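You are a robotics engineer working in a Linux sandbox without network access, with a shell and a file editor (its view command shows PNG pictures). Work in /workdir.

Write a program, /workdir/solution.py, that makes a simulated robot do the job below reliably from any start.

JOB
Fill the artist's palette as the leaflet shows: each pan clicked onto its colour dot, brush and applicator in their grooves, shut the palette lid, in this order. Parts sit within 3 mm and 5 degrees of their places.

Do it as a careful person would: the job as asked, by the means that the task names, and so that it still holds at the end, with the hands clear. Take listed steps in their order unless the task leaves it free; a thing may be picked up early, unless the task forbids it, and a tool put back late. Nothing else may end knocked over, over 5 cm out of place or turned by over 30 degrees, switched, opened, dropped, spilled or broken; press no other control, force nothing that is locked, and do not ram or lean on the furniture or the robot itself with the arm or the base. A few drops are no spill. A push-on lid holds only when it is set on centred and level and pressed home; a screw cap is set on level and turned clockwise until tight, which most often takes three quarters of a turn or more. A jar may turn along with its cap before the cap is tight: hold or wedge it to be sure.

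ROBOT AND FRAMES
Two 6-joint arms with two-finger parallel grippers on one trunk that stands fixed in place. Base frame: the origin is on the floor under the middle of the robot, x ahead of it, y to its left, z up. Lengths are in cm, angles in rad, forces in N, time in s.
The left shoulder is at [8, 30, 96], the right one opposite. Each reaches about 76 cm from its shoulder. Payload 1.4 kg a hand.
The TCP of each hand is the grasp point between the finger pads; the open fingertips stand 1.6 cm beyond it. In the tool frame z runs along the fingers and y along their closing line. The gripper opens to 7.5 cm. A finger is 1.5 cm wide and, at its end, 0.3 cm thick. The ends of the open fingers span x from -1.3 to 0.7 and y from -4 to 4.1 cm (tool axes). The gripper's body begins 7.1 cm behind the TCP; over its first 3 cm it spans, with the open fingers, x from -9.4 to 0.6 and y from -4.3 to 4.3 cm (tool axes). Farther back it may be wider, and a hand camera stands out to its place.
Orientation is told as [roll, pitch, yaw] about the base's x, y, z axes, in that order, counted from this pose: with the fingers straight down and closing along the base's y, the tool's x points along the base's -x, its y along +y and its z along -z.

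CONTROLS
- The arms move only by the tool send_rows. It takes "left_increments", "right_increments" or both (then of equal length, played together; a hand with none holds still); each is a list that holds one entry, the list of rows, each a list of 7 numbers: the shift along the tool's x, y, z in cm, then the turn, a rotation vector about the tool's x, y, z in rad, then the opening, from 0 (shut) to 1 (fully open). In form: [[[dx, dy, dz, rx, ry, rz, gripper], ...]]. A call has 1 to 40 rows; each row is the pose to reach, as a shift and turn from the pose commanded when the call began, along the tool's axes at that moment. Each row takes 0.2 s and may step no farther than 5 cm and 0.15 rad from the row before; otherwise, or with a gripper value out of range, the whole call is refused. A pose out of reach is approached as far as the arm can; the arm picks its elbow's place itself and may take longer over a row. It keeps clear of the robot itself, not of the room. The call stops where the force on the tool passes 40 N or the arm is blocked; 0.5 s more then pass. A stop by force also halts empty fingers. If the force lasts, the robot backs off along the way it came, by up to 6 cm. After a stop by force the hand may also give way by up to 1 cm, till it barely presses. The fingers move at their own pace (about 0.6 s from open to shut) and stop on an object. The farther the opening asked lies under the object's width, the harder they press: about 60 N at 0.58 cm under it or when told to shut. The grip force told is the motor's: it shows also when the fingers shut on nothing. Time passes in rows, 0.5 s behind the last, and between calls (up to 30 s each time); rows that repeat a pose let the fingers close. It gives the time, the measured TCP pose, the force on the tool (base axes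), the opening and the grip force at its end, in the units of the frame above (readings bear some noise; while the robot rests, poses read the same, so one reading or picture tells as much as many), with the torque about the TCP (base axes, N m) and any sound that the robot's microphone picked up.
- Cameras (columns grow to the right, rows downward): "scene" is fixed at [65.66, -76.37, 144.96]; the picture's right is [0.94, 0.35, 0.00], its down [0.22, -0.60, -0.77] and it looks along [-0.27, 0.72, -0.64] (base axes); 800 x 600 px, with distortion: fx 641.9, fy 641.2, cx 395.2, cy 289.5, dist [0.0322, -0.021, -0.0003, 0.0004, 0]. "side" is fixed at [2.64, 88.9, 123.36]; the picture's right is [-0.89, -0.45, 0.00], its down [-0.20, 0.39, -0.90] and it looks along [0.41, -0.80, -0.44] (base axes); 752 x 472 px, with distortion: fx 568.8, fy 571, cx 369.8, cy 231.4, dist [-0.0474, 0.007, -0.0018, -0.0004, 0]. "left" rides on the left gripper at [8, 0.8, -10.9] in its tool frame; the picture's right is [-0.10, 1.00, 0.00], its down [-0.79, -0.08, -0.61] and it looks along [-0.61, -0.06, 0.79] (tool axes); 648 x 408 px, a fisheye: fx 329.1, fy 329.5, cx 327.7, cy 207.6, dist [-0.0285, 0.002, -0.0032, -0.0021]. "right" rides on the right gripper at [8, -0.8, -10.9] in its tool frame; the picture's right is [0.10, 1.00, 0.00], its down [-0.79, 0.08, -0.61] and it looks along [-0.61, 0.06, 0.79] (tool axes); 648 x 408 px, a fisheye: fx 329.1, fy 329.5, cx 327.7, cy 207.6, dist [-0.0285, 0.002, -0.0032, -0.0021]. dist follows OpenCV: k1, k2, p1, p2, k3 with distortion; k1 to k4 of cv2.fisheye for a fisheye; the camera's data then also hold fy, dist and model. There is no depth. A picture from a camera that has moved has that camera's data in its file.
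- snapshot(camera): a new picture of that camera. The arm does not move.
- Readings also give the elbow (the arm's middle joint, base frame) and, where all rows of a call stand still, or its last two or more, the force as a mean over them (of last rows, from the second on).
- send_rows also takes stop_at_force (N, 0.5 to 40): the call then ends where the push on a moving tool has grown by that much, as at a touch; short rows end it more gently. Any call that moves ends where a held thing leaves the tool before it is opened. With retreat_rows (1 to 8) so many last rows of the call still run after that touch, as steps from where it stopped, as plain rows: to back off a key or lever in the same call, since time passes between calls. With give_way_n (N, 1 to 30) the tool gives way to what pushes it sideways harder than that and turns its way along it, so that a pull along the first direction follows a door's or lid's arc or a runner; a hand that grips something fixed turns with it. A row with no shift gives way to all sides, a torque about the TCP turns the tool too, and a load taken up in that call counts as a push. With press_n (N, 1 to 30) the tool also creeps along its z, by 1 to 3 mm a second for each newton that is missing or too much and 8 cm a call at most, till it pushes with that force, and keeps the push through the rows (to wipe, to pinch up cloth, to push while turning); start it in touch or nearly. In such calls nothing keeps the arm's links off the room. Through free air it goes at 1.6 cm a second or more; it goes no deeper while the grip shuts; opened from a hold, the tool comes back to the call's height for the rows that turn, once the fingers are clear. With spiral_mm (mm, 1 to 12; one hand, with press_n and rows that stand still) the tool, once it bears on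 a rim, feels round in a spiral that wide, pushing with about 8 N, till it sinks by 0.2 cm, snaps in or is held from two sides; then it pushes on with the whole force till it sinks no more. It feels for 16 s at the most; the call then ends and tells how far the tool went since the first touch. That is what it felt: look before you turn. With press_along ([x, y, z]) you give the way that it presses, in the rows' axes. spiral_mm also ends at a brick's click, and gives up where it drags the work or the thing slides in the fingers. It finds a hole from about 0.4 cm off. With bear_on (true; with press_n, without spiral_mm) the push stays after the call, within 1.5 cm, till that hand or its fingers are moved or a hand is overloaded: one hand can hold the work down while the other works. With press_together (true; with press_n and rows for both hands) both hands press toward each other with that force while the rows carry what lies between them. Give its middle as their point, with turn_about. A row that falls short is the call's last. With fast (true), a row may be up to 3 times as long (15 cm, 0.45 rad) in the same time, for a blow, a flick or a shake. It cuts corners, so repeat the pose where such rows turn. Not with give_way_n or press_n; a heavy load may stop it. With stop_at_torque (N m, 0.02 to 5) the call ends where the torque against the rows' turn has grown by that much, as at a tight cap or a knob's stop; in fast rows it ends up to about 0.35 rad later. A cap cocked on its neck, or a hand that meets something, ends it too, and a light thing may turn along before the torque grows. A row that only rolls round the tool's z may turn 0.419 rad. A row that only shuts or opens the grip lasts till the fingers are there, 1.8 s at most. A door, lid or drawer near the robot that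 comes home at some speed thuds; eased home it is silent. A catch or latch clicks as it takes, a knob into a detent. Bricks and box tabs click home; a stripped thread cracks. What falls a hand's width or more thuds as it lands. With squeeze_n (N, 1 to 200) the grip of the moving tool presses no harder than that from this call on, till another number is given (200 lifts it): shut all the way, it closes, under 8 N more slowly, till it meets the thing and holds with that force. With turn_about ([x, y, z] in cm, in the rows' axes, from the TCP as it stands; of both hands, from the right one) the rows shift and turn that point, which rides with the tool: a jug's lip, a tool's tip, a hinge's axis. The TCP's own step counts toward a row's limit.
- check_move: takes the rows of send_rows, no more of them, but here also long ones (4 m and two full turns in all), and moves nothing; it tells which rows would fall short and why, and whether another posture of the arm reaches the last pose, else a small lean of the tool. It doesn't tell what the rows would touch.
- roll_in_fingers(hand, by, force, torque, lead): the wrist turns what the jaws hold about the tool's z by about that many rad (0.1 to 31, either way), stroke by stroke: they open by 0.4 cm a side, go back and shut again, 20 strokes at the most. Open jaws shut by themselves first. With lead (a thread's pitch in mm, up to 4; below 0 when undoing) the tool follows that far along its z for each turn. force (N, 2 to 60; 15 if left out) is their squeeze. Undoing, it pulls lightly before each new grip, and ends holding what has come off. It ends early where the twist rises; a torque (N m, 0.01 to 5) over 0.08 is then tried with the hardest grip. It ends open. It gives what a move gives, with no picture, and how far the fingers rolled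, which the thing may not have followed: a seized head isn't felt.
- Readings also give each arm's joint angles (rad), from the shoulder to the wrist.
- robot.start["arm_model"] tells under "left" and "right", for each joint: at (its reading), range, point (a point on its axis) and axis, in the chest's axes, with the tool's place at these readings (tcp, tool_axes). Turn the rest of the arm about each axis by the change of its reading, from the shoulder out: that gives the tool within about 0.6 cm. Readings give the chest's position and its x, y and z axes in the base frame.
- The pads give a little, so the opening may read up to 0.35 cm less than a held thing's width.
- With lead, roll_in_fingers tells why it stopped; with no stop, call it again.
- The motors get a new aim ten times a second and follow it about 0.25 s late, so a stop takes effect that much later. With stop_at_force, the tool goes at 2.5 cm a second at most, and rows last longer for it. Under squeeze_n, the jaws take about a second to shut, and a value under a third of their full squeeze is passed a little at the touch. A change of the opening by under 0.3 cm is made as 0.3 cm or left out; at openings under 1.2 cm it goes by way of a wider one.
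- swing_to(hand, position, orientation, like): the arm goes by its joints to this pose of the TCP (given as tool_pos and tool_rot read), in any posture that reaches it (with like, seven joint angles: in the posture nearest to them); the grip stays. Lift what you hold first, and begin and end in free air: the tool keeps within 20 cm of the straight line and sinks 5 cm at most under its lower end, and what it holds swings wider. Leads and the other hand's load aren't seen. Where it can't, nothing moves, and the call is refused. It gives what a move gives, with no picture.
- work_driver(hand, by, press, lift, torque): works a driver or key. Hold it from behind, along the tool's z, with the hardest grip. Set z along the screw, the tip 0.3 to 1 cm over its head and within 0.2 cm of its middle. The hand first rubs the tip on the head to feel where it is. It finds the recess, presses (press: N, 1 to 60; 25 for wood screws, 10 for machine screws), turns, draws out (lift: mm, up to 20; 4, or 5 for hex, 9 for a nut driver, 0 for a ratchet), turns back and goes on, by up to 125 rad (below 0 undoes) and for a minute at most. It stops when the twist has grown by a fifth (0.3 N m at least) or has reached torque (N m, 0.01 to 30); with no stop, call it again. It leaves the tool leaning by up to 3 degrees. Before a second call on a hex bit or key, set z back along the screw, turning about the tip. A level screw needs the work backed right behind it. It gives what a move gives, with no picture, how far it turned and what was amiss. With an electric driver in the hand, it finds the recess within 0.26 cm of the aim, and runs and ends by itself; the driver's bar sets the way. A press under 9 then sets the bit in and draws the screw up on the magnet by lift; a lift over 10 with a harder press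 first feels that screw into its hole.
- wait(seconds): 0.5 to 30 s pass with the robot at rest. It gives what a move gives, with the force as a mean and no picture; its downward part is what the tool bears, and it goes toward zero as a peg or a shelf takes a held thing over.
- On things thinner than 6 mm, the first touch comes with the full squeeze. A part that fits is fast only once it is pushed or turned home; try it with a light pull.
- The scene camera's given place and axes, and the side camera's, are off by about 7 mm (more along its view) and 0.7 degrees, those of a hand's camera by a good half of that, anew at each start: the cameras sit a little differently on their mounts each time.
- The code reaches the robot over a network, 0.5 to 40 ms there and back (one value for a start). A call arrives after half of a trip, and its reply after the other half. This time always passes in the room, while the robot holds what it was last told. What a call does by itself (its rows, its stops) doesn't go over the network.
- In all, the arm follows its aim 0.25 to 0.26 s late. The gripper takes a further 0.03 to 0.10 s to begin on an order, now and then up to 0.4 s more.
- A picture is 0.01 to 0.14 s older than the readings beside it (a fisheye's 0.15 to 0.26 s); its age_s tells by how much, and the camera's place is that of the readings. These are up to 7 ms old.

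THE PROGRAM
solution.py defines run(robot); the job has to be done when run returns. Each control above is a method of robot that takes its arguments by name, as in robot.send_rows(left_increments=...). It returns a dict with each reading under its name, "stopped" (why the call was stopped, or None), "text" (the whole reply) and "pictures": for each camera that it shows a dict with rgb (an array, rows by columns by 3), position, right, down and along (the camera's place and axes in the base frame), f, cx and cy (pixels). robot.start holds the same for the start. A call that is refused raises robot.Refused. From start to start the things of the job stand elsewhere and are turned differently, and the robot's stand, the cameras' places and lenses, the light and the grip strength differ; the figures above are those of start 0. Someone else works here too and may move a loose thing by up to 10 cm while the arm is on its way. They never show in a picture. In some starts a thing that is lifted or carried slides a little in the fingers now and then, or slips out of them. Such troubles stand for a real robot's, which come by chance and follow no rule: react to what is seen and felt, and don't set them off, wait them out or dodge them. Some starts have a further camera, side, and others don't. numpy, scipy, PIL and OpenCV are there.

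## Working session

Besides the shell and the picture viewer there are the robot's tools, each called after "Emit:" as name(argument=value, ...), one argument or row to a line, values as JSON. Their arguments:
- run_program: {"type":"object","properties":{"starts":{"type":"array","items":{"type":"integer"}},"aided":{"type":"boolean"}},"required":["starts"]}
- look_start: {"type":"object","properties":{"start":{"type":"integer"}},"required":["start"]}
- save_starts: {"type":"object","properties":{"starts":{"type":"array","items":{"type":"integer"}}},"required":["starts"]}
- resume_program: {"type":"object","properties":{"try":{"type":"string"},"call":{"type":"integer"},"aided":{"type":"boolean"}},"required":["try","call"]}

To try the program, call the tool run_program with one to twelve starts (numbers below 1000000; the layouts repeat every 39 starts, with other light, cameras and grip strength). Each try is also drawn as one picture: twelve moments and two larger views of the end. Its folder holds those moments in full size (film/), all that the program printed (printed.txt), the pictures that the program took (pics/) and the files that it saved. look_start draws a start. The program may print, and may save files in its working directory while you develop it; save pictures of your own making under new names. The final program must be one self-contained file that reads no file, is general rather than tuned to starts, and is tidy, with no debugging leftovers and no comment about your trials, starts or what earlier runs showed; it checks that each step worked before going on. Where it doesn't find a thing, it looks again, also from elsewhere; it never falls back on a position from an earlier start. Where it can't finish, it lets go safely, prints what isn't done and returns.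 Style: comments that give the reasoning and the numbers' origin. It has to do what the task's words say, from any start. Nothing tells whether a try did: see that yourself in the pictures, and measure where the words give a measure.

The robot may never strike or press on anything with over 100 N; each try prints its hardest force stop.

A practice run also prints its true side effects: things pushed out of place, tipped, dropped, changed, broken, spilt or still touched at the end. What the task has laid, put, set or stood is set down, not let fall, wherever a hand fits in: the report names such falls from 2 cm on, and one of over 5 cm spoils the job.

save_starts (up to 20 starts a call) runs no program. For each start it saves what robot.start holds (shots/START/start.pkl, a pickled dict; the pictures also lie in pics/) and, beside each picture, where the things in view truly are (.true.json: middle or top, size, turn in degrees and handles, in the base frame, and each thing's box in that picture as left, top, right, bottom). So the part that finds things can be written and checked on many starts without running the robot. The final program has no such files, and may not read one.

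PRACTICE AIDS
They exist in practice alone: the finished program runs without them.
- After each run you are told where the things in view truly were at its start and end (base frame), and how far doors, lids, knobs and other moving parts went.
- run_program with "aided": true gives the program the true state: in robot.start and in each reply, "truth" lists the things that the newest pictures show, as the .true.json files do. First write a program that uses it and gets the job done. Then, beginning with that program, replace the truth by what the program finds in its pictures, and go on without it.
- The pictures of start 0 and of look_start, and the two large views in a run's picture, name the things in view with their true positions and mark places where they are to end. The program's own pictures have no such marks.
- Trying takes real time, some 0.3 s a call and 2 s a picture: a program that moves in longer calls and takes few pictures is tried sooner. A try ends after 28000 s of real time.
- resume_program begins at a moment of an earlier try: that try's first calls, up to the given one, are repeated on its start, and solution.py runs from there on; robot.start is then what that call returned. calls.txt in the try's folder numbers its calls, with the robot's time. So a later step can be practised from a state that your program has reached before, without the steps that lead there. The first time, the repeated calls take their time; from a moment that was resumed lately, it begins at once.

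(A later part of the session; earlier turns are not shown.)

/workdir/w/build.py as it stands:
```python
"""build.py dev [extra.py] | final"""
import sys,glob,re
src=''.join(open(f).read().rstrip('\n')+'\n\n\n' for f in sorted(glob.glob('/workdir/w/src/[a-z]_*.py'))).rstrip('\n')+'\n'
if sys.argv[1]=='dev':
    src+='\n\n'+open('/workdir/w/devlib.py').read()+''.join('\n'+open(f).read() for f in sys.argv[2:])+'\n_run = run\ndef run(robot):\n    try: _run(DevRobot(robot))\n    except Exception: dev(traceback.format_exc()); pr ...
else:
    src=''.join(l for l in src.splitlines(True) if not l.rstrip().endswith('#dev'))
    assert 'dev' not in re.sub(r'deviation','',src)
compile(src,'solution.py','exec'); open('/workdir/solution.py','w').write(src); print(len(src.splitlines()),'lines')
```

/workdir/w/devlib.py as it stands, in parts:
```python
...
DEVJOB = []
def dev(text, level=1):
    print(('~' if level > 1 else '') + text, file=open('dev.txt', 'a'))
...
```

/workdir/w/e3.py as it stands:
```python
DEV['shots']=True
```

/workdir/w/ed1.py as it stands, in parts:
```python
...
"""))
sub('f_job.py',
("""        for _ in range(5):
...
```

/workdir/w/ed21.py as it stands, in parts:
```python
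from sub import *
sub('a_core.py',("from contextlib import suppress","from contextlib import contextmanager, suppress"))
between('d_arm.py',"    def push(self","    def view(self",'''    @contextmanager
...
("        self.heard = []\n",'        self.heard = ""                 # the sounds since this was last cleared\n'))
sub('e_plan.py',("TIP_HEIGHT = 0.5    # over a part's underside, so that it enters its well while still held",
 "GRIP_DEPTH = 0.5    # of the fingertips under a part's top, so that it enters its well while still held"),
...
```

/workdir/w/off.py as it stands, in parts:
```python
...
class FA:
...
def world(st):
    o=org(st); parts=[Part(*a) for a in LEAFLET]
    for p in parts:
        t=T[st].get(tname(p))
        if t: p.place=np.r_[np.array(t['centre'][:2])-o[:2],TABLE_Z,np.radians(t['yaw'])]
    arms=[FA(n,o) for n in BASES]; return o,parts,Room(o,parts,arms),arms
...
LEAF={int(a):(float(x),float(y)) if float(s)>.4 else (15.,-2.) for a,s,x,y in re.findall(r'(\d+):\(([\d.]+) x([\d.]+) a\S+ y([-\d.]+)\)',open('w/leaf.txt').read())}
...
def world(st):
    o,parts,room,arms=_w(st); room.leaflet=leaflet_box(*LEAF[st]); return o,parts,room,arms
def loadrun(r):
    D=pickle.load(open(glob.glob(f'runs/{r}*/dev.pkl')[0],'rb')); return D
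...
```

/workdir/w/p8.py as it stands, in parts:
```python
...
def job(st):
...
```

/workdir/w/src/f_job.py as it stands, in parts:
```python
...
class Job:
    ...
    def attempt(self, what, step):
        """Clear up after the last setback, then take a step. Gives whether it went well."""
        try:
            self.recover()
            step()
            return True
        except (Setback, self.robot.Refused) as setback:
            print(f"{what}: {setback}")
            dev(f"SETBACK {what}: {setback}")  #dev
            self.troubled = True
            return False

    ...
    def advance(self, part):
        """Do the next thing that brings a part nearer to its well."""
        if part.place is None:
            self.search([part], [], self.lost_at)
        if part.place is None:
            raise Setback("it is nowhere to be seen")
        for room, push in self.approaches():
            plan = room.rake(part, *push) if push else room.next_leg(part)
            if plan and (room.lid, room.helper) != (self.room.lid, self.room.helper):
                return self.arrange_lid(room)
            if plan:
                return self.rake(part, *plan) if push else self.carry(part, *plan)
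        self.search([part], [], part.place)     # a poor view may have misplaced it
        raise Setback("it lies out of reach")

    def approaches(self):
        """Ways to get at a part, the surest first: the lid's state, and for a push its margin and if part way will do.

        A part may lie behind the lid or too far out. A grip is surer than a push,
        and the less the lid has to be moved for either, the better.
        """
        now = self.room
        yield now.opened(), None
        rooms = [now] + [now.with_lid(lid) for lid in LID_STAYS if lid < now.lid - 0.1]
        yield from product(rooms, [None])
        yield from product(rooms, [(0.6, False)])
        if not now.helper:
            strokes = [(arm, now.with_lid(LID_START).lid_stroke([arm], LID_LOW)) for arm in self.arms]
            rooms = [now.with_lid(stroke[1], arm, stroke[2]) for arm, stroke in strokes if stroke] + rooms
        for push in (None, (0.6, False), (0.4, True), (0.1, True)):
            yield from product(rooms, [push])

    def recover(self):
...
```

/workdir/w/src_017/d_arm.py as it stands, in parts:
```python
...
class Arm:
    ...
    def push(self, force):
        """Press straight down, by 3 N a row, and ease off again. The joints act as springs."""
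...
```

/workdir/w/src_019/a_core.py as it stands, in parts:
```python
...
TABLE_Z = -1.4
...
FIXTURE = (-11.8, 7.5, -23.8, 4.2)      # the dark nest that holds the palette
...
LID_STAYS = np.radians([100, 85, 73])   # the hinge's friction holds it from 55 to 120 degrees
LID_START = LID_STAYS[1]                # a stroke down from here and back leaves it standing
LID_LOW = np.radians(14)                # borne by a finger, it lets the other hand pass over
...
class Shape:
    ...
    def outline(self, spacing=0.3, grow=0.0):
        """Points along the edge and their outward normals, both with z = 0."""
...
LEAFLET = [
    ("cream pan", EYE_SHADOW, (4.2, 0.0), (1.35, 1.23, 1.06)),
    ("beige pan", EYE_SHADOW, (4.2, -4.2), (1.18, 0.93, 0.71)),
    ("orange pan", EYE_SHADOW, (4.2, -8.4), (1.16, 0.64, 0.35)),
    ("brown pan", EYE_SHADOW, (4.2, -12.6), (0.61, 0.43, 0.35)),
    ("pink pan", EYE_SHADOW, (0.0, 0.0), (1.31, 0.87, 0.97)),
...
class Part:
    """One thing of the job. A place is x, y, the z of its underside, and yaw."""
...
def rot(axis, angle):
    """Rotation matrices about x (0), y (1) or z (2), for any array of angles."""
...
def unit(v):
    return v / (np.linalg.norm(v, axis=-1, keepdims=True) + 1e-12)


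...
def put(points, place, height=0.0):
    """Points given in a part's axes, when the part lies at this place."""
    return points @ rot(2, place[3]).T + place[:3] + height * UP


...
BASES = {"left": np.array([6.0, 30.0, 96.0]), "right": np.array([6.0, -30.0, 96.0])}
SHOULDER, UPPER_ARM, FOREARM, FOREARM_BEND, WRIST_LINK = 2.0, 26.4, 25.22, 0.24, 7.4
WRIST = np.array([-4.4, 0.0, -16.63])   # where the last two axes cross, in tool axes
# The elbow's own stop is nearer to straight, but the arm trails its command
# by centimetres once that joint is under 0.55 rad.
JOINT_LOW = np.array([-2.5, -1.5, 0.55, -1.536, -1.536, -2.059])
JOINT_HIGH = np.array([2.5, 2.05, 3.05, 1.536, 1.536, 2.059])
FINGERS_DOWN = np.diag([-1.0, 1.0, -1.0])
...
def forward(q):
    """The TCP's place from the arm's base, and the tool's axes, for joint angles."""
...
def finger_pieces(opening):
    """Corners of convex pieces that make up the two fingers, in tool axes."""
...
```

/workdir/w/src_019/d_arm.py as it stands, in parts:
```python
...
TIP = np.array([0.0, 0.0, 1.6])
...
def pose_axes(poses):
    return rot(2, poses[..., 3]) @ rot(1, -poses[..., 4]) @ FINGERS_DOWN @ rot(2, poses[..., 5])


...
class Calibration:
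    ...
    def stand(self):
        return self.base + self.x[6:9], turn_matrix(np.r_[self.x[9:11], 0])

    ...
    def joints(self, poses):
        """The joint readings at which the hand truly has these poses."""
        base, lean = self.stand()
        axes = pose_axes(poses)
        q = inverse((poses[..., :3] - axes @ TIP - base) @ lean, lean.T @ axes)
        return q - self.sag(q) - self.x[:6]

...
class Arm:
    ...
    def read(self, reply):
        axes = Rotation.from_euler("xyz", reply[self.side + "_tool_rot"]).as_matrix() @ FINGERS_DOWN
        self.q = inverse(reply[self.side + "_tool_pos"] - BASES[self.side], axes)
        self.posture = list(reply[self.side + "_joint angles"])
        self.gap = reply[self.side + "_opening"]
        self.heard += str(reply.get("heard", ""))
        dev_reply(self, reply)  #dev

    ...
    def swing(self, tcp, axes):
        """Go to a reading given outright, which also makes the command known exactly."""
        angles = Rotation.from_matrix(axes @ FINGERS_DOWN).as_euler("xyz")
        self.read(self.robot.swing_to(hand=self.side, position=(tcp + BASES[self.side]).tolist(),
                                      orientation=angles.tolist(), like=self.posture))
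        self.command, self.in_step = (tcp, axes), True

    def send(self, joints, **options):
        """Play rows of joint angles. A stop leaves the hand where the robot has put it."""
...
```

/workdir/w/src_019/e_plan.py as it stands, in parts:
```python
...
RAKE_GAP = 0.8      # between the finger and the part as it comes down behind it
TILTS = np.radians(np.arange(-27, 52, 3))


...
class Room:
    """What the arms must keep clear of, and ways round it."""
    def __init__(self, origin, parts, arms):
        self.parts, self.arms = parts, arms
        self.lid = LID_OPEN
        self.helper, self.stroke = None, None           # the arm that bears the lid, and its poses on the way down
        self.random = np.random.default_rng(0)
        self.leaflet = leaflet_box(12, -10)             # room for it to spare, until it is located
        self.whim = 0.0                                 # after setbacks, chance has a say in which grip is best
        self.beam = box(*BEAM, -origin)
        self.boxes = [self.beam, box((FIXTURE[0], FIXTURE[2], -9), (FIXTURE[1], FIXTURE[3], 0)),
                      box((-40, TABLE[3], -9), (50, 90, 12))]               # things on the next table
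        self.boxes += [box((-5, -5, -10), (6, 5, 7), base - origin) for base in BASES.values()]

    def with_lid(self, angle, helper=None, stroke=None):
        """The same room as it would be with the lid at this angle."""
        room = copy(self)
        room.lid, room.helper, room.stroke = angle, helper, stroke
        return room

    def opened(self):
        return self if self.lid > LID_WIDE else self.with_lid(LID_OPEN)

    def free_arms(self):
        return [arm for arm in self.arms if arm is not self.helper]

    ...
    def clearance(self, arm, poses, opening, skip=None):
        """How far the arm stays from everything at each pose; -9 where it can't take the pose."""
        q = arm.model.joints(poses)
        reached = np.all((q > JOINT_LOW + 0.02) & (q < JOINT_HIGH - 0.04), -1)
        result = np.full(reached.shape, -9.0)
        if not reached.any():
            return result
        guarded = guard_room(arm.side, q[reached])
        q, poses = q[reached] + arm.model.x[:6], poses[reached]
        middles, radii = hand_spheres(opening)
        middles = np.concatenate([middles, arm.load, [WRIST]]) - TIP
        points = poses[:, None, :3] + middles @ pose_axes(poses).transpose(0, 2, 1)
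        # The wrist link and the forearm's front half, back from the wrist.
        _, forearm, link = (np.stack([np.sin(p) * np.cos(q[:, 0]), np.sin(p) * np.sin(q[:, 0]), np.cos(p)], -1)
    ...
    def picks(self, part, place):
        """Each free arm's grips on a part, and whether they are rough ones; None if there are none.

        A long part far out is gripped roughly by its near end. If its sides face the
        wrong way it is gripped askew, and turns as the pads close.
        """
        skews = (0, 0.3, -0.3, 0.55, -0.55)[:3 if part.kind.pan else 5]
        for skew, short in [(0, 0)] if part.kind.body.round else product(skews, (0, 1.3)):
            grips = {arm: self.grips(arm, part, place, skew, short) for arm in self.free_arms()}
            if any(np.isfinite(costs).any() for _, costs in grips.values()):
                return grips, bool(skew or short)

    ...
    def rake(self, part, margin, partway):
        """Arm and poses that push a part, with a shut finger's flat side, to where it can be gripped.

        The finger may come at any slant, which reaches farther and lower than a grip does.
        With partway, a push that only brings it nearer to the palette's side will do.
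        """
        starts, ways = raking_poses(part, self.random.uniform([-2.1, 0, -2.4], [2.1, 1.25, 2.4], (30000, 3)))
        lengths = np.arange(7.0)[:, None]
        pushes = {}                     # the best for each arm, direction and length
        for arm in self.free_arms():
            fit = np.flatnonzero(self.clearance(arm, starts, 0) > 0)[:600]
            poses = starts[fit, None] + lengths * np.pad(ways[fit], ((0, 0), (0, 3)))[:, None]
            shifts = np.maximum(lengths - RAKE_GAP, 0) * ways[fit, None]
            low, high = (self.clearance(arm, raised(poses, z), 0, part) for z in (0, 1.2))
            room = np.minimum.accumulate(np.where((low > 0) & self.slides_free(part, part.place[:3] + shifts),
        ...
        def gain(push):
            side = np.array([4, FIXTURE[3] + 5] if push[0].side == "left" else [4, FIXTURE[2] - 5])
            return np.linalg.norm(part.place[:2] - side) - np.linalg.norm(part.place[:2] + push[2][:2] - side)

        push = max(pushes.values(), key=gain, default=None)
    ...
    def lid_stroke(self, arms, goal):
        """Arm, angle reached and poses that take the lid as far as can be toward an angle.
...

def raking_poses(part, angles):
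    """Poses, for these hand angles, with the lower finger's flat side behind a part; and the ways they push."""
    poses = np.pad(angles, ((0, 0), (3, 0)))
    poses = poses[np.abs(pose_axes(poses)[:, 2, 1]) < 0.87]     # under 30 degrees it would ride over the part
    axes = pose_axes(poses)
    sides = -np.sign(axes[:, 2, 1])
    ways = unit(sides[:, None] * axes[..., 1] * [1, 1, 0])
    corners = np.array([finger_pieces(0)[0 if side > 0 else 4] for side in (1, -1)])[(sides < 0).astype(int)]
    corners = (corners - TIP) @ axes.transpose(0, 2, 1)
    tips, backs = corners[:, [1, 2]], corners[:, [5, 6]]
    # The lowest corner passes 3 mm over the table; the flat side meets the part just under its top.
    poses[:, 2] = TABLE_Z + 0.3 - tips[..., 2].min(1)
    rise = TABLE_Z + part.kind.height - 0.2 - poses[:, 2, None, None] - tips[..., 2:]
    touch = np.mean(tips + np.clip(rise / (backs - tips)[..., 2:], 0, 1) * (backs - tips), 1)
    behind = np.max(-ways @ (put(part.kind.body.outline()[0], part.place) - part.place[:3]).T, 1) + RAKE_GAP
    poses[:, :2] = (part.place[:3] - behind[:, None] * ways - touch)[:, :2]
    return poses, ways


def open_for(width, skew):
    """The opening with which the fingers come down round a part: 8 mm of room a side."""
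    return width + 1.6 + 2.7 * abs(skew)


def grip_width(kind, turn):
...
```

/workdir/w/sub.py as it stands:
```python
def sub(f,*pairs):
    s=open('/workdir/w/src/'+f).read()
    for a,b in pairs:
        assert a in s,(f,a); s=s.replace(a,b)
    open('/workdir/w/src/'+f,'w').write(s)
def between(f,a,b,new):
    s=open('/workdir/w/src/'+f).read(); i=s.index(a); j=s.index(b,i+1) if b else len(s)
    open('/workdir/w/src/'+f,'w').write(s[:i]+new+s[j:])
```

```bash
cd /workdir/w && cat > ed2.py <<'E'
from sub import *
between('e_plan.py','def raking_poses','def open_for','''def raking_poses(part, angles):
    """Poses, for these hand angles, with a flat of the shut fingers behind a part; and the ways they push.

    The flats are the two sides and the straight edge, each between two of the fingers' four long edges.
    """
    edges = finger_pieces(0)[[[0], [0], [4], [4]], [[1, 5], [2, 6], [2, 6], [1, 5]]] - TIP
    flats = np.arange(len(angles)) % 3
    poses = np.pad(angles, ((0, 0), (3, 0)))
    axes = pose_axes(poses)
    normals = np.einsum("nij,nj->ni", axes, np.array([[0, 1, 0], [0, -1, 0], [1, 0, 0]])[flats])
    ways = unit(normals * [1, 1, 0])
    # The lowest corner passes 3 mm over the table; the flat meets the part just under its top.
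    poses[:, 2] = TABLE_Z + 0.3 - (axes[:, 2] @ edges[:, 0].T).min(1)
    tips, backs = np.einsum("nij,nekj->knei", axes, edges[np.array([[0, 1], [2, 3], [3, 0]])[flats]])
    rise = TABLE_Z + part.kind.height - 0.2 - poses[:, 2, None, None] - tips[..., 2:]
    touch = np.mean(tips + np.clip(rise / (backs - tips)[..., 2:], 0, 1) * (backs - tips), 1)
    behind = np.max(-ways @ (put(part.kind.body.outline()[0], part.place) - part.place[:3]).T, 1) + RAKE_GAP
    poses[:, :2] = (part.place[:3] - behind[:, None] * ways - touch)[:, :2]
    # A flat that faces up would get under the part, and one within 30 degrees of the table would ride over it.
    upright = (normals[:, 2] < 0.3) & (normals[:, 2] > -0.87)
    return poses[upright], ways[upright]


''')
sub('e_plan.py',
("""push a part, with a shut finger's flat side, to where""","""push a part, with the shut fingers, to where"""),
("""        The finger may come at any slant, which reaches farther and lower than a grip does.
        With partway, a push that only brings it nearer to the palette's side will do.""",
"""        They may come at any slant, which reaches farther and lower than a grip does.
        With partway, a push that only brings it nearer to the arm or to the palette's side will do."""),
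("(30000, 3)","(90000, 3)"),
("""            side = np.array([4, FIXTURE[3] + 5] if push[0].side == "left" else [4, FIXTURE[2] - 5])
            return np.linalg.norm(part.place[:2] - side) - np.linalg.norm(part.place[:2] + push[2][:2] - side)
""","""            arm, _, shift = push
            side = np.array([4, FIXTURE[3] + 5] if arm.side == "left" else [4, FIXTURE[2] - 5])
            ends = part.place[:2] + np.outer([0, 1], shift[:2])
            too_far = np.maximum(np.linalg.norm(ends - arm.model.stand()[0][:2], axis=1), GRIP_REACH)
            return (np.linalg.norm(ends - side, axis=1) + 3 * too_far) @ [1, -1]
"""),
("""TILTS = np.radians(np.arange(-27, 52, 3))
""","""TILTS = np.radians(np.arange(-27, 52, 3))       # of a grip; beyond these the camera would meet the table
GRIP_REACH = 69.0   # from an arm's base, at the last of these tilts
"""))
E
python ed2.py; time python p8.py 26 29 10 11 23 27 2>&1 | cut -c1-900
```

```text
26 28s tilt33 relay3 relay39 LID14l [purple pan [ 21. -23.] r rake [ 1. -6.] [ 27.  56. -62.]] [purple pan [ 22. -28.] r rake [-3.  2.] [ 21.  60. -59.]] relay51 LID130 FAIL yellow pan [ 19. -14.] relay36 relay27/-0/0.3 relay18/0/0.3
29 28s tilt33 relay0 relay0 relay0 LID100 relay51/0/1.1 LID130 relay51/-0/1.1 relay15/-0/0.3
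10 42s tilt3 relay45 LID73 [green pan [17. -5.] l rake [-1.  3.] [-44.  34.  16.]] relay51 LID130
11 31s tilt18 relay42 relay24 relay15 LID14r [blue pan [16. -6.] l rake [-3. -0.] [  9.  34. -83.]] relay36 LID130 relay45/17/0.2 relay15/0/0.3 relay-15/-17/0.3
23 30s tilt6 relay39 relay6 relay33 LID100 [orange blusher [ 22. -22.] r rake [-5.  2.] [39. 55. 43.]] relay48/0/0.2 LID130
27 19s tilt6 relay6 relay0 LID14r [purple pan [ 20. -16.] l rake [-3. -1.] [-22.  44.  55.]] relay39 LID130 relay9/-0/0.2 relay24/0/0.3 relay3/-0/0.1
real	1m29.843s
user	2m53.826s
sys	0m3.112s
```

```bash
cd /workdir/w && cat > q25.py <<'E'
from off import *
o,parts,room,arms=world(26); p=parts[8]; print(p.place,o,LEAF[26])
for q in parts[:8]: q.place=q.home; q.done=True
print([(q.name,q.place[:2].round()) for q in parts[8:] if np.linalg.norm((q.place-p.place)[:2])<14])
rooms=[room.with_lid(np.radians(a)) for a in (130,73)]
for arm in arms:
    s=room.with_lid(LID_START).lid_stroke([arm],LID_LOW); rooms.append(room.with_lid(s[1],arm,s[2])); print(arm.side,s[2][-1])
starts,ways=raking_poses(p,room.random.uniform([-2.1,0,-2.4],[2.1,1.25,2.4],(200000,3)))
for r in rooms:
    for arm in r.free_arms():
        c=r.clearance(arm,starts,0); ok=c>0
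        d=unit((p.place[:3]-arm.model.stand()[0])*[1,1,0])
        print(np.degrees(r.lid).round(),r.helper and r.helper.side,arm.side,'r',np.linalg.norm((p.place[:3]-arm.model.stand()[0])[:2]).round(1),'reach',(c>-9).sum(),'ok',ok.sum(),'inward',np.degrees(np.arcsin(-(ways[ok]@d).min())).round() if ok.any() else None)
        if ok.any():
            for i in np.flatnonzero(ok)[np.argsort(ways[ok]@d)[:3]]: print('   ',starts[i,:3].round(1),np.degrees(starts[i,3:]).round(),ways[i,:2].round(2),c[i].round(2),np.degrees(arm.model.joints(starts[i])).round(), r.clearance(arm,starts[i]+np.arange(7.)[:,None]*np.r_[ways[i],0,0,0]+[0,0,1.2,0,0,0],0,p).round(1))
E
python q25.py
```

```text
[ 19.25  -14.35   -1.4    -2.426] [53.25 14.75 75.37] (15.0, -9.4)
[('yellow pan', array([ 19., -14.]))]
left [-7.096  0.907  4.256 -0.833  0.976 -1.995]
right [ -7.498 -21.066   4.356   0.821   0.909   2.212]
130.0 None left r 72.8 reach 1658 ok 0 inward None
130.0 None right r 73.1 reach 1210 ok 0 inward None
73.0 None left r 72.8 reach 1658 ok 0 inward None
73.0 None right r 73.1 reach 1210 ok 0 inward None
14.0 left right r 73.1 reach 1210 ok 97 inward -0.0
    [ 19.2 -11.3  -0.6] [ 41.  62. -59.] [ 0.42 -0.91] 0.15 [ 27.  89.  33.  -4. -12. -65.] [0.6 1.2 1.4 1.4 0.8 0.4 0.3]
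    [ 21.4 -16.3  -0.8] [20. 61. 83.] [-0.4   0.91] 0.13 [19. 90. 33. -5. -2. 82.] [1.3 1.3 1.3 1.2 1.1 1.  0.7]
    [ 21.3 -16.5  -0.8] [17. 61. 82.] [-0.36  0.93] 0.2 [20. 88. 37. -7.  2. 84.] [1.4 1.4 1.3 1.2 1.1 1.  0.7]
14.0 right left r 72.8 reach 1658 ok 8 inward 5.0
    [ 19.5 -17.4  -0.7] [-33.  62.  63.] [0.33 0.94] 0.21 [-28.  89.  33.  -5.   4.  64.] [ 0.4  1.2  1.3  0.9  0.1 -0.8 -1.3]
    [ 19.4 -17.4  -0.7] [-35.  62.  62.] [0.36 0.93] 0.21 [-28.  88.  35.  -5.   7.  65.] [ 0.8  1.3  1.   0.7  0.  -0.8 -1.4]
    [ 19.2 -17.4  -0.7] [-37.  60.  62.] [0.39 0.92] 0.22 [-27.  88.  34.  -3.   9.  67.] [ 1.2  1.   0.7  0.3 -0.1 -0.8 -1.6]
```

```bash
cd /workdir/w && cat > q26.py <<'E'
from off import *
import p8
def realworld(r):
    D=loadrun(r); S=D['state']; parts=[Part(*a) for a in LEAFLET]
    for p,(pl,done) in zip(parts,S['parts']): p.place,p.done=pl,done
    arms=[]
    for n in BASES:
        a=FA(n,BASES[n]-S['arms'][n]['base']); a.model.x=S['arms'][n]['x']; arms.append(a)
    o=np.mean([BASES[a.side]-a.model.stand()[0] for a in arms],0)
    room=Room(o,parts,arms); room.leaflet=S['leaflet']; return o,parts,room,arms
p8.world=realworld
print(p8.job(sys.argv[1]))
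E
python q26.py 019_start68
```

```text
019_start68 15s tilt12 FAIL pink blusher [ 21. -26.]
```

```bash
cd /workdir/w && cat > q25.py <<'E'
from off import *
sys.argv=['',''] 
exec(open('w/q26.py').read().split('p8.world')[0])
o,parts,room,arms=realworld('019_start68'); p=parts[12]; print(p.place,o)
print([(q.name,q.place[:2].round()) for q in parts if q.place is not None and not q.done])
rooms=[room.with_lid(np.radians(a)) for a in (130,100,73)]
starts,ways=raking_poses(p,room.random.uniform([-2.1,0,-2.4],[2.1,1.25,2.4],(90000,3)))
for r in rooms:
    for arm in r.free_arms()[1:]:
        c=r.clearance(arm,starts,0); ok=c>0
        d=unit((p.place[:3]-arm.model.stand()[0])*[1,1,0])
        print(np.degrees(r.lid).round(),r.helper and r.helper.side,arm.side,'r',np.linalg.norm((p.place[:3]-arm.model.stand()[0])[:2]).round(1),'reach',(c>-9).sum(),'ok',ok.sum(),'inward',np.degrees(np.arcsin(-(ways[ok]@d).min())).round() if ok.any() else None)
        if ok.any():
            for i in np.flatnonzero(ok)[np.argsort(ways[ok]@d)[:5]]: print('   ',starts[i,:3].round(1),np.degrees(starts[i,3:]).round(),ways[i,:2].round(2),c[i].round(2),np.degrees(arm.model.joints(starts[i])).round(), r.clearance(arm,starts[i]+np.arange(7.)[:,None]*np.r_[ways[i],0,0,0]+[0,0,1.2,0,0,0],0,p).round(1))
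E
python q25.py
```

```text
[ 20.914 -26.088  -1.4     0.354] [53.603 14.978 75.413]
[('pink blusher', array([ 21., -26.])), ('brush', array([ 4., 20.])), ('applicator', array([ 2., 34.]))]
130.0 None right r 71.8 reach 1262 ok 28 inward -0.0
    [ 22.5 -28.7  -0.8] [17. 57. 93.] [-0.26  0.97] 0.13 [ 8. 86. 40. -1. -7. 91.] [1.4 1.4 1.4 1.4 1.3 1.4 1. ]
    [ 22.4 -28.8  -0.8] [10. 53. 83.] [-0.24  0.97] 0.05 [10. 86. 34.  9.  1. 86.] [ 0.8  1.   1.   0.9  1.1  0.6 -0.4]
    [ 21.9 -28.9  -0.8] [ 20.  51. 104.] [-0.18  0.98] 0.22 [ 7. 87. 34. 11. -9. 99.] [1.4 1.4 1.4 1.4 1.4 1.4 1.4]
    [ 22.3 -28.9  -0.8] [ 9. 55. 88.] [-0.18  0.98] 0.02 [10. 83. 44. -0.  1. 91.] [0.8 0.9 1.  0.8 0.9 1.  0.1]
    [ 22.  -29.   -0.8] [13. 53. 96.] [-0.15  0.99] 0.22 [ 9. 83. 43.  3. -2. 97.] [1.4 1.4 1.4 1.3 1.3 1.4 0.9]
100.0 None right r 71.8 reach 1262 ok 4 inward -26.0
    [ 20.6 -29.6  -0.8] [ -3.  41. 100.] [0.19 0.98] 0.22 [ 12.  83.  35.  24.  11. 114.] [ 0. -9. -9. -9. -9. -9. -9.]
    [ 20.4 -29.9  -0.8] [-25.  50.  78.] [0.3  0.95] 0.03 [ 17.  84.  34.  24.  32. 112.] [-0.1 -9.  -9.  -9.  -9.  -9.  -9. ]
    [ 20.3 -29.9  -0.8] [-25.  49.  82.] [0.34 0.94] 0.01 [ 17.  82.  39.  21.  31. 116.] [-0.1 -9.  -9.  -9.  -9.  -9.  -9. ]
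    [ 18.2 -23.2  -0.8] [ 63.  60. -84.] [ 0.86 -0.5 ] 0.22 [  10.   82.   46.    7.  -43. -114.] [ 0.7  1.  -9.  -9.  -9.  -9.  -9. ]
73.0 None right r 71.8 reach 1262 ok 130 inward 4.0
    [ 21.2 -22.8  -0.7] [ 30.  57. -58.] [ 0.19 -0.98] 0.22 [ 19.  86.  35.   6.  -9. -61.] [1.3 1.4 1.4 1.4 1.4 1.4 1.4]
    [ 21.3 -22.8  -0.6] [ 31.  59. -55.] [ 0.19 -0.98] 0.22 [ 18.  84.  39.  -1. -10. -59.] [1.3 1.4 1.4 1.4 1.4 1.4 1.4]
    [ 21.4 -22.8  -0.7] [ 28.  62. -61.] [ 0.23 -0.97] 0.12 [ 19.  84.  45.  -8.  -7. -62.] [0.3 1.2 1.4 1.4 1.4 1.4 1.4]
    [ 22.5 -28.7  -0.8] [17. 57. 93.] [-0.26  0.97] 0.13 [ 8. 86. 40. -1. -7. 91.] [ 0.5 -0.  -0.3 -0.5 -0.8 -1.  -1.3]
    [ 22.4 -28.8  -0.8] [10. 53. 83.] [-0.24  0.97] 0.04 [10. 86. 34.  9.  1. 86.] [ 0.4  0.2 -0.1 -0.3 -0.5 -0.8 -1. ]
```

```bash
cd /workdir/w && cat > e7.py <<'E'
def run(robot):
    DEVJOB[:]=[Job(robot)]; arm=DEVJOB[0].arms[1]
    def q_of(e): 
        b=e-0.24; return np.array([-0.5,1.25-b/2,e,2.2-(1.25-b/2)-e,0,0])
    arm.swing(*forward(q_of(1.0)))
    for e in (0.7,0.6,0.55,0.5,0.45,0.4,0.35,0.3):
        q=q_of(e); out=[]
        try:
            arm.send(np.linspace(q_of(0.8),q,6))
            for n in (0,5,15):
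                if n: arm.send(np.tile(q,(n,1)))
                d=(forward(arm.q)[0]-forward(q)[0])@rot(2,-0.5); out.append(f"{d[[0,2]]} e={arm.q[2]:.2f}/{arm.posture[3]:.2f} t={arm.clock:.0f}")
            arm.send(np.linspace(q,q_of(0.8),6))
        except Setback as s: out.append(str(s)[:150])
        dev(f"{e} "+' | '.join(out))
_run=None
E
cd .. && python w/build.py dev w/e7.py
```

```text
2177 lines
```

Emit:
run_program(
  starts=[9],
)

```text
start 9: the program ran to its end; ended at 70 s after 33 calls; force stops 0; side effects: none; picture: runs/021_start9/film.png
truly, at the start (base frame, cm): palette brush middle [44.2, 41.5, 74.6], turned -87.0 degrees; shadow applicator middle [43.8, 29.0, 74.5], turned 8.0 degrees; cream eye shadow pan middle [26.3, 24.7, 74.5], turned -86.0 degrees; beige eye shadow pan middle [47.5, -16.6, 74.5], turned -114.0 degrees; orange eye shadow pan middle [20.3, 17.2, 74.5], turned -58.0 degrees; brown eye shadow pan middle [47.7, -25.8, 74.5], turned 41.0 degrees; pink eye shadow pan middle [35.4, -15.0, 74.5], turned 91.0 degrees; red eye shadow pan middle [34.4, 24.0, 74.5], turned 73.0 degrees; purple eye shadow pan middle [54.3, -17.0, 74.5], turned -99.0 degrees; black eye shadow pan middle [37.7, 34.7, 74.5], turned 146.0 degrees; yellow eye shadow pan middle [52.7, -31.9, 74.5], turned -19.0 degrees; green eye shadow pan middle [29.5, 29.8, 74.5], turned 16.0 degrees; teal eye shadow pan middle [46.5, -34.7, 74.5], turned -127.0 degrees; blue eye shadow pan middle [21.6, 41.1, 74.5], turned -132.0 degrees; pink blusher pan middle [24.9, -23.6, 74.5], turned 34.0 degrees; orange blusher pan middle [28.9, -30.6, 74.5], turned 114.0 degrees
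truly, at the end (base frame, cm): palette brush middle [44.2, 41.5, 74.6], turned -87.0 degrees; shadow applicator middle [43.8, 29.0, 74.5], turned 8.0 degrees; cream eye shadow pan middle [26.3, 24.7, 74.5], turned -86.0 degrees; beige eye shadow pan middle [47.5, -16.6, 74.5], turned -114.0 degrees; orange eye shadow pan middle [20.3, 17.2, 74.5], turned -58.0 degrees; brown eye shadow pan middle [47.7, -25.8, 74.5], turned 41.0 degrees; pink eye shadow pan middle [35.4, -15.0, 74.5], turned 91.0 degrees; red eye shadow pan middle [34.4, 24.0, 74.5], turned 73.0 degrees; purple eye shadow pan middle [54.3, -17.0, 74.5], turned -99.0 degrees; black eye shadow pan middle [37.7, 34.7, 74.5], turned 146.0 degrees; yellow eye shadow pan middle [52.7, -31.9, 74.5], turned -19.0 degrees; green eye shadow pan middle [29.5, 29.8, 74.5], turned 16.0 degrees; teal eye shadow pan middle [46.5, -34.7, 74.5], turned -127.0 degrees; blue eye shadow pan middle [21.6, 41.1, 74.5], turned -132.0 degrees; pink blusher pan middle [24.9, -23.6, 74.5], turned 34.0 degrees; orange blusher pan middle [28.9, -30.6, 74.5], turned 114.0 degrees
```

```bash
cd /workdir && cat runs/021*/dev.txt | cut -c1-220
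```

```text
0.7 [0.05 0.24] e=0.70/0.70 t=3 | [0.05 0.26] e=0.70/0.70 t=5 | [0.05 0.26] e=0.70/0.70 t=8
0.6 [-0.11  0.21] e=0.62/0.62 t=12 | [-0.11  0.22] e=0.62/0.62 t=13 | [-0.1   0.23] e=0.62/0.62 t=17
0.55 [-0.05  0.13] e=0.57/0.57 t=20 | [-0.04  0.19] e=0.57/0.57 t=22 | [-0.04  0.19] e=0.57/0.57 t=25
0.5 [0.04 0.51] e=0.49/0.49 t=29 | [0.11 0.73] e=0.49/0.49 t=30 | [0.08 0.68] e=0.50/0.49 t=34
0.45 [0.   0.45] e=0.46/0.47 t=37 | [-0.02  0.37] e=0.47/0.47 t=39 | [-0.04  0.33] e=0.47/0.47 t=42
0.4 [-0.25 -0.78] e=0.38/0.39 t=46 | [-0.12 -0.66] e=0.40/0.39 t=47 | [-0.12 -0.67] e=0.40/0.39 t=51
0.35 [-0.23 -0.56] e=0.34/0.35 t=54 | [-0.19 -1.04] e=0.33/0.35 t=56 | [-0.19 -1.04] e=0.33/0.35 t=60
0.3 [-0.28 -0.76] e=0.27/0.31 t=63 | [-0.17 -0.75] e=0.27/0.30 t=64 | [-0.17 -0.76] e=0.28/0.30 t=68
END t=70 real=24 done 0 pictures 0
```

```bash
cd /workdir/w && cat > ed3.py <<'E'
from sub import *
sub('a_core.py',
("""# The elbow's own stop is nearer to straight, but the arm trails its command
# by centimetres once that joint is under 0.55 rad.
JOINT_LOW = np.array([-2.5, -1.5, 0.55, -1.536, -1.536, -2.059])
""","""# The elbow is straight at FOREARM_BEND. Under ELBOW_BENT the hand settles up to
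# 1 cm high or low, so that last 0.6 cm of reach is used only where nothing else will do.
ELBOW_BENT = 0.57
JOINT_LOW = np.array([-2.5, -1.5, 0.34, -1.536, -1.536, -2.059])
"""))
sub('e_plan.py',
("""        self.random = np.random.default_rng(0)
""","""        self.stretching = False                         # whether an arm may reach with its elbow all but straight
        self.random = np.random.default_rng(0)
"""),
("""    def opened(self):
""","""    def stretched(self):
        room = copy(self)
        room.stretching = True
        return room

    def opened(self):
"""),
("""        reached = np.all((q > JOINT_LOW + 0.02) & (q < JOINT_HIGH - 0.04), -1)
""","""        reached = np.all((q > JOINT_LOW + 0.02) & (q < JOINT_HIGH - 0.04), -1)
        reached &= self.stretching | (q[..., 2] > ELBOW_BENT)
"""),
("""        for skew, short in [(0, 0)] if part.kind.body.round else product(skews, (0, 1.3)):
""","""        shorts = (0, 1.3, 1.8)[:2 + self.stretching]
        for skew, short in [(0, 0)] if part.kind.body.round else product(skews, shorts):
"""))
sub('f_job.py',
("""            if plan:
                return self.rake""","""            if plan:
                self.room.stretching = room.stretching
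                return self.rake"""),
("""        now = self.room
        yield now.opened(), None
""","""        now = self.room
        now.stretching = False
        yield now.opened(), None
"""),
("""        for push in (None, (0.6, False), (0.4, True), (0.1, True)):
            yield from product(rooms, [push])
""","""        for push in (None, (0.6, False)):
            yield from product(rooms, [push])
        for push in (None, (0.6, False), (0.4, True), (0.1, True)):
            yield from product([room.stretched() for room in rooms], [push])
"""))
E
python ed3.py; (python q26.py 019_start68 & python p8.py 26; wait) 2>&1 | cut -c1-1200
```

```text
019_start68 31s tilt30 LID14l relay51/-0/1.6 LID130
26 36s tilt33 relay3 relay39 LID14l [purple pan [ 21. -23.] r rake [-4.  2.] [ 23.  60. -62.]] relay51 LID130 LID14r [yellow pan [ 19. -14.] l rake [1. 3.] [-33.  59.  62.]] FAIL yellow pan [ 20. -12.] LID130 relay36 relay27/-0/0.3 relay18/0/0.3
```

```bash
cd /workdir/w && cat > ed4.py <<'E'
from sub import *
between('f_job.py','    def approaches','    def recover','''    def approaches(self):
        """Ways to get at a part, the surest first: the room's state, and for a push its margin and if part way will do.

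        A part may lie behind the lid or too far out. A grip is surer than a push,
        and the less the lid has to be moved for either, the better.
        """
        def sure_ways(rooms):
            return [(room, push) for push in (None, (0.6, False)) for room in rooms]

        now = self.room
        now.stretching = False
        yield now.opened(), None
        standing = [now] + [now.with_lid(lid) for lid in LID_STAYS if lid < now.lid - 0.1]
        yield from sure_ways(standing)
        strokes = {arm: now.with_lid(LID_START).lid_stroke([arm], LID_LOW) for arm in self.arms if not now.helper}
        borne = [now.with_lid(stroke[1], arm, stroke[2]) for arm, stroke in strokes.items() if stroke]
        yield from sure_ways(borne)
        standing, borne = ([room.stretched() for room in rooms] for rooms in (standing, borne))
        yield from sure_ways(standing + borne)
        yield from ((room, (margin, True)) for margin in (0.4, 0.1) for room in borne + standing)

''')
E
python ed4.py; cat > q25.py <<'E'
from off import *
o,parts,room,arms=world(26); p=parts[8]; print(p.place,o,LEAF[26]); room.stretching=True
for q in parts[:8]: q.place=q.home; q.done=True
rooms=[]
for arm in arms:
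    s=room.with_lid(LID_START).lid_stroke([arm],LID_LOW); rooms.append(room.with_lid(s[1],arm,s[2])); print(arm.side,s[2][-1])
starts,ways=raking_poses(p,room.random.uniform([-2.1,0,-2.4],[2.1,1.25,2.4],(900000,3)))
for r in rooms:
    for arm in r.free_arms():
        c=r.clearance(arm,starts,0); ok=c>0
        d=unit((p.place[:3]-arm.model.stand()[0])*[1,1,0])
        print(np.degrees(r.lid).round(),r.helper and r.helper.side,arm.side,'r',np.linalg.norm((p.place[:3]-arm.model.stand()[0])[:2]).round(1),'reach',(c>-9).sum(),'ok',ok.sum(),'inward',np.degrees(np.arcsin(-(ways[ok]@d).min())).round() if ok.any() else None)
        if ok.any():
            for i in np.flatnonzero(ok)[np.argsort(ways[ok]@d)[:7]]: print('   ',starts[i,:3].round(1),np.degrees(starts[i,3:]).round(),ways[i,:2].round(2),c[i].round(2),np.degrees(arm.model.joints(starts[i])).round(), r.clearance(arm,starts[i]+np.arange(7.)[:,None]*np.r_[ways[i],0,0,0]+[0,0,1.2,0,0,0],0,p).round(1))
E
python q25.py
```

```text
[ 19.25  -14.35   -1.4    -2.426] [53.25 14.75 75.37] (15.0, -9.4)
left [-7.096  0.907  4.256 -0.833  0.976 -1.995]
right [ -7.498 -21.066   4.356   0.821   0.909   2.212]
14.0 left right r 73.1 reach 8621 ok 805 inward 5.0
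    [ 19.3 -11.4  -0.7] [ 36.  59. -61.] [ 0.34 -0.94] 0.0 [ 28.  93.  22.   5.  -7. -65.] [0.5 0.9 1.4 1.4 1.4 1.4 1.3]
    [ 19.3 -11.3  -0.6] [ 39.  61. -57.] [ 0.36 -0.93] 0.18 [ 27.  91.  27.   1. -10. -62.] [0.6 1.1 1.4 1.4 1.  0.5 0.3]
    [ 19.2 -11.3  -0.7] [ 38.  60. -58.] [ 0.36 -0.93] 0.17 [ 27.  92.  25.   3. -10. -64.] [0.6 1.1 1.4 1.4 1.4 1.  0.8]
    [ 19.2 -11.3  -0.6] [ 40.  60. -56.] [ 0.37 -0.93] 0.22 [ 27.  92.  24.   4. -12. -62.] [0.6 1.2 1.4 1.4 1.1 0.7 0.5]
    [ 21.5 -16.2  -0.8] [22. 60. 80.] [-0.46  0.89] 0.22 [18. 94. 24.  2. -4. 78.] [1.4 1.3 1.2 1.1 1.  0.9 0.7]
    [ 21.5 -16.2  -0.8] [23. 61. 81.] [-0.46  0.89] 0.1 [18. 93. 26. -1. -4. 79.] [1.3 1.2 1.  0.9 0.8 0.7 0.6]
    [ 19.1 -11.4  -0.7] [ 38.  58. -61.] [ 0.38 -0.93] 0.21 [ 28.  93.  23.   6. -10. -66.] [0.6 1.1 1.4 1.4 1.4 1.4 1.4]
14.0 right left r 72.8 reach 10690 ok 88 inward 10.0
    [ 19.6 -17.4  -0.6] [-34.  60.  54.] [0.25 0.97] 0.1 [-27.  93.  24.   3.   6.  57.] [ 1.3  1.3  1.3  0.6 -0.3 -0.9 -1.5]
    [ 19.6 -17.4  -0.7] [-31.  62.  60.] [0.28 0.96] 0.05 [-28.  91.  29.  -2.   3.  61.] [ 0.2  1.   1.4  1.   0.1 -0.8 -1.2]
    [ 19.5 -17.4  -0.6] [-35.  61.  55.] [0.28 0.96] 0.18 [-27.  91.  27.   1.   7.  59.] [ 1.3  1.4  1.2  0.5 -0.2 -1.  -1.4]
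    [ 19.5 -17.4  -0.6] [-38.  60.  52.] [0.28 0.96] 0.01 [-27.  92.  25.   3.  10.  57.] [ 1.2  1.1  0.9  0.3 -0.4 -1.2 -1.6]
    [ 19.5 -17.3  -0.7] [-34.  60.  58.] [0.28 0.96] 0.22 [-28.  92.  26.   3.   6.  61.] [ 1.1  1.4  1.4  0.7 -0.1 -0.9 -1.3]
    [ 19.4 -17.4  -0.6] [-37.  60.  54.] [0.29 0.96] 0.22 [-27.  92.  24.   4.   9.  59.] [ 1.4  1.2  0.9  0.3 -0.3 -1.2 -1.5]
    [ 19.6 -17.4  -0.6] [-34.  62.  58.] [0.29 0.96] 0.04 [-28.  90.  31.  -3.   5.  60.] [ 0.8  1.2  1.2  0.7 -0.1 -1.  -1.3]
```

```bash
cd /workdir/w && grep -h "^model" ../runs/01[3-9]*/dev.txt | awk '{gsub(/[][]/," "); print $7, $11}' | sort -n | awk '{a[NR]=$0} END{for(i=1;i<=NR;i+=4) printf "%s | ", a[i]; print a[NR]}'; cat > p19.py <<'E'
from off import *
import p8
from multiprocessing import Pool
shift=float(sys.argv[1]); _wld=world
def w(st):
    o,parts,room,arms=_wld(st)
    for a in arms: a.model.x[6]=shift; a.model.x[3]=shift/23.7
    return o,parts,room,arms
p8.world=w
for t in Pool(2).imap(p8.job,[int(a) for a in sys.argv[2:]] or range(39)): print(re.sub(r'relay\S+ ?','',t),flush=True)
E
timeout 570 python p19.py -1.5 2 5 6 10 11 12 14 18 19 20 23 24 26 27 28 29 34 36 2>&1 | cut -c1-600
```

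```text
-3.08 -1.17 | -2.84 -1.57 | -2.69 -1.25 | -1.59 -0.66 | -0.49 -0.36 | 0.07 -0.14 | 0.73 0.09 | 1.19 0.22 | 1.26 0.39 | 1.83 0.76 | 2.14 0.86 | 2.43 0.68 | 2.67 1.01 | 3.17 1.14 | 3.5 1.36 | 4.97 2.06
2 22s tilt33 LID85 [beige pan [ 14. -23.] r rake [ 1. -3.] [54. 65. 64.]] LID130 
5 6s tilt27 
6 24s tilt30 LID14r [black pan [11. -3.] l rake [0. 3.] [-37.  29.  58.]] LID130 
10 35s tilt6 LID73 [green pan [17. -5.] r rake [ 1. -4.] [ 68.  44. -34.]] LID130
11 31s tilt27 LID14r [blue pan [16. -6.] l rake [-4. -0.] [-2. 43. 88.]] LID130 
12 7s tilt36 
14 9s tilt36 
18 36s tilt18 LID85 LID73 [orange blusher [ 28. -26.] r rake [-3.  2.] [ 23.  60. -54.]] LID130 
19 16s tilt36 
20 13s tilt30 LID85 [purple pan [ 22. -29.] r rake [-3.  3.] [ 10.  60. -54.]] LID130 
23 31s tilt9 LID73 [orange blusher [ 22. -22.] l rake [4. 1.] [-52.  45.  23.]] LID130
24 15s tilt18 LID85 LID130 LID100 [purple pan [ 26. -24.] r rake [-3.  1.] [ 34.  56. -52.]] LID130
26 28s tilt36 FAIL purple pan [ 21. -23.] FAIL yellow pan [ 19. -14.] 
27 18s tilt9 LID14r [purple pan [ 20. -16.] l rake [-4.  2.] [  5.  49. -66.]] LID130 
28 19s tilt36 LID85 LID130 [orange blusher [ 18. -35.] r rake [ 0. -3.] [ 34.  45. -47.]] 
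29 24s tilt36 LID14l [pink blusher [ 21. -26.] r rake [-1.  3.] [20. 61. 82.]] LID130 
34 16s tilt18 LID85 LID130
36 24s tilt30 LID73 [purple pan [ 13. -21.] r rake [ 0. -3.] [54. 54. 63.]] LID130 
```

```bash
cd /workdir/w && cat > ed5.py <<'E'
from sub import *
sub('f_job.py',
("""        except (Setback, self.robot.Refused) as setback:
""","""        except (Setback, self.robot.Refused, ValueError) as setback:    # the last from a choice among none
"""),
("""            dev(f"SETBACK {what}: {setback}")  #dev
""","""            dev(f"SETBACK {what}: {setback} {traceback.format_exc() if isinstance(setback, ValueError) else ''}")  #dev
"""))
E
python ed5.py; cd .. && python w/build.py dev w/e3.py
```

```text
2176 lines
```

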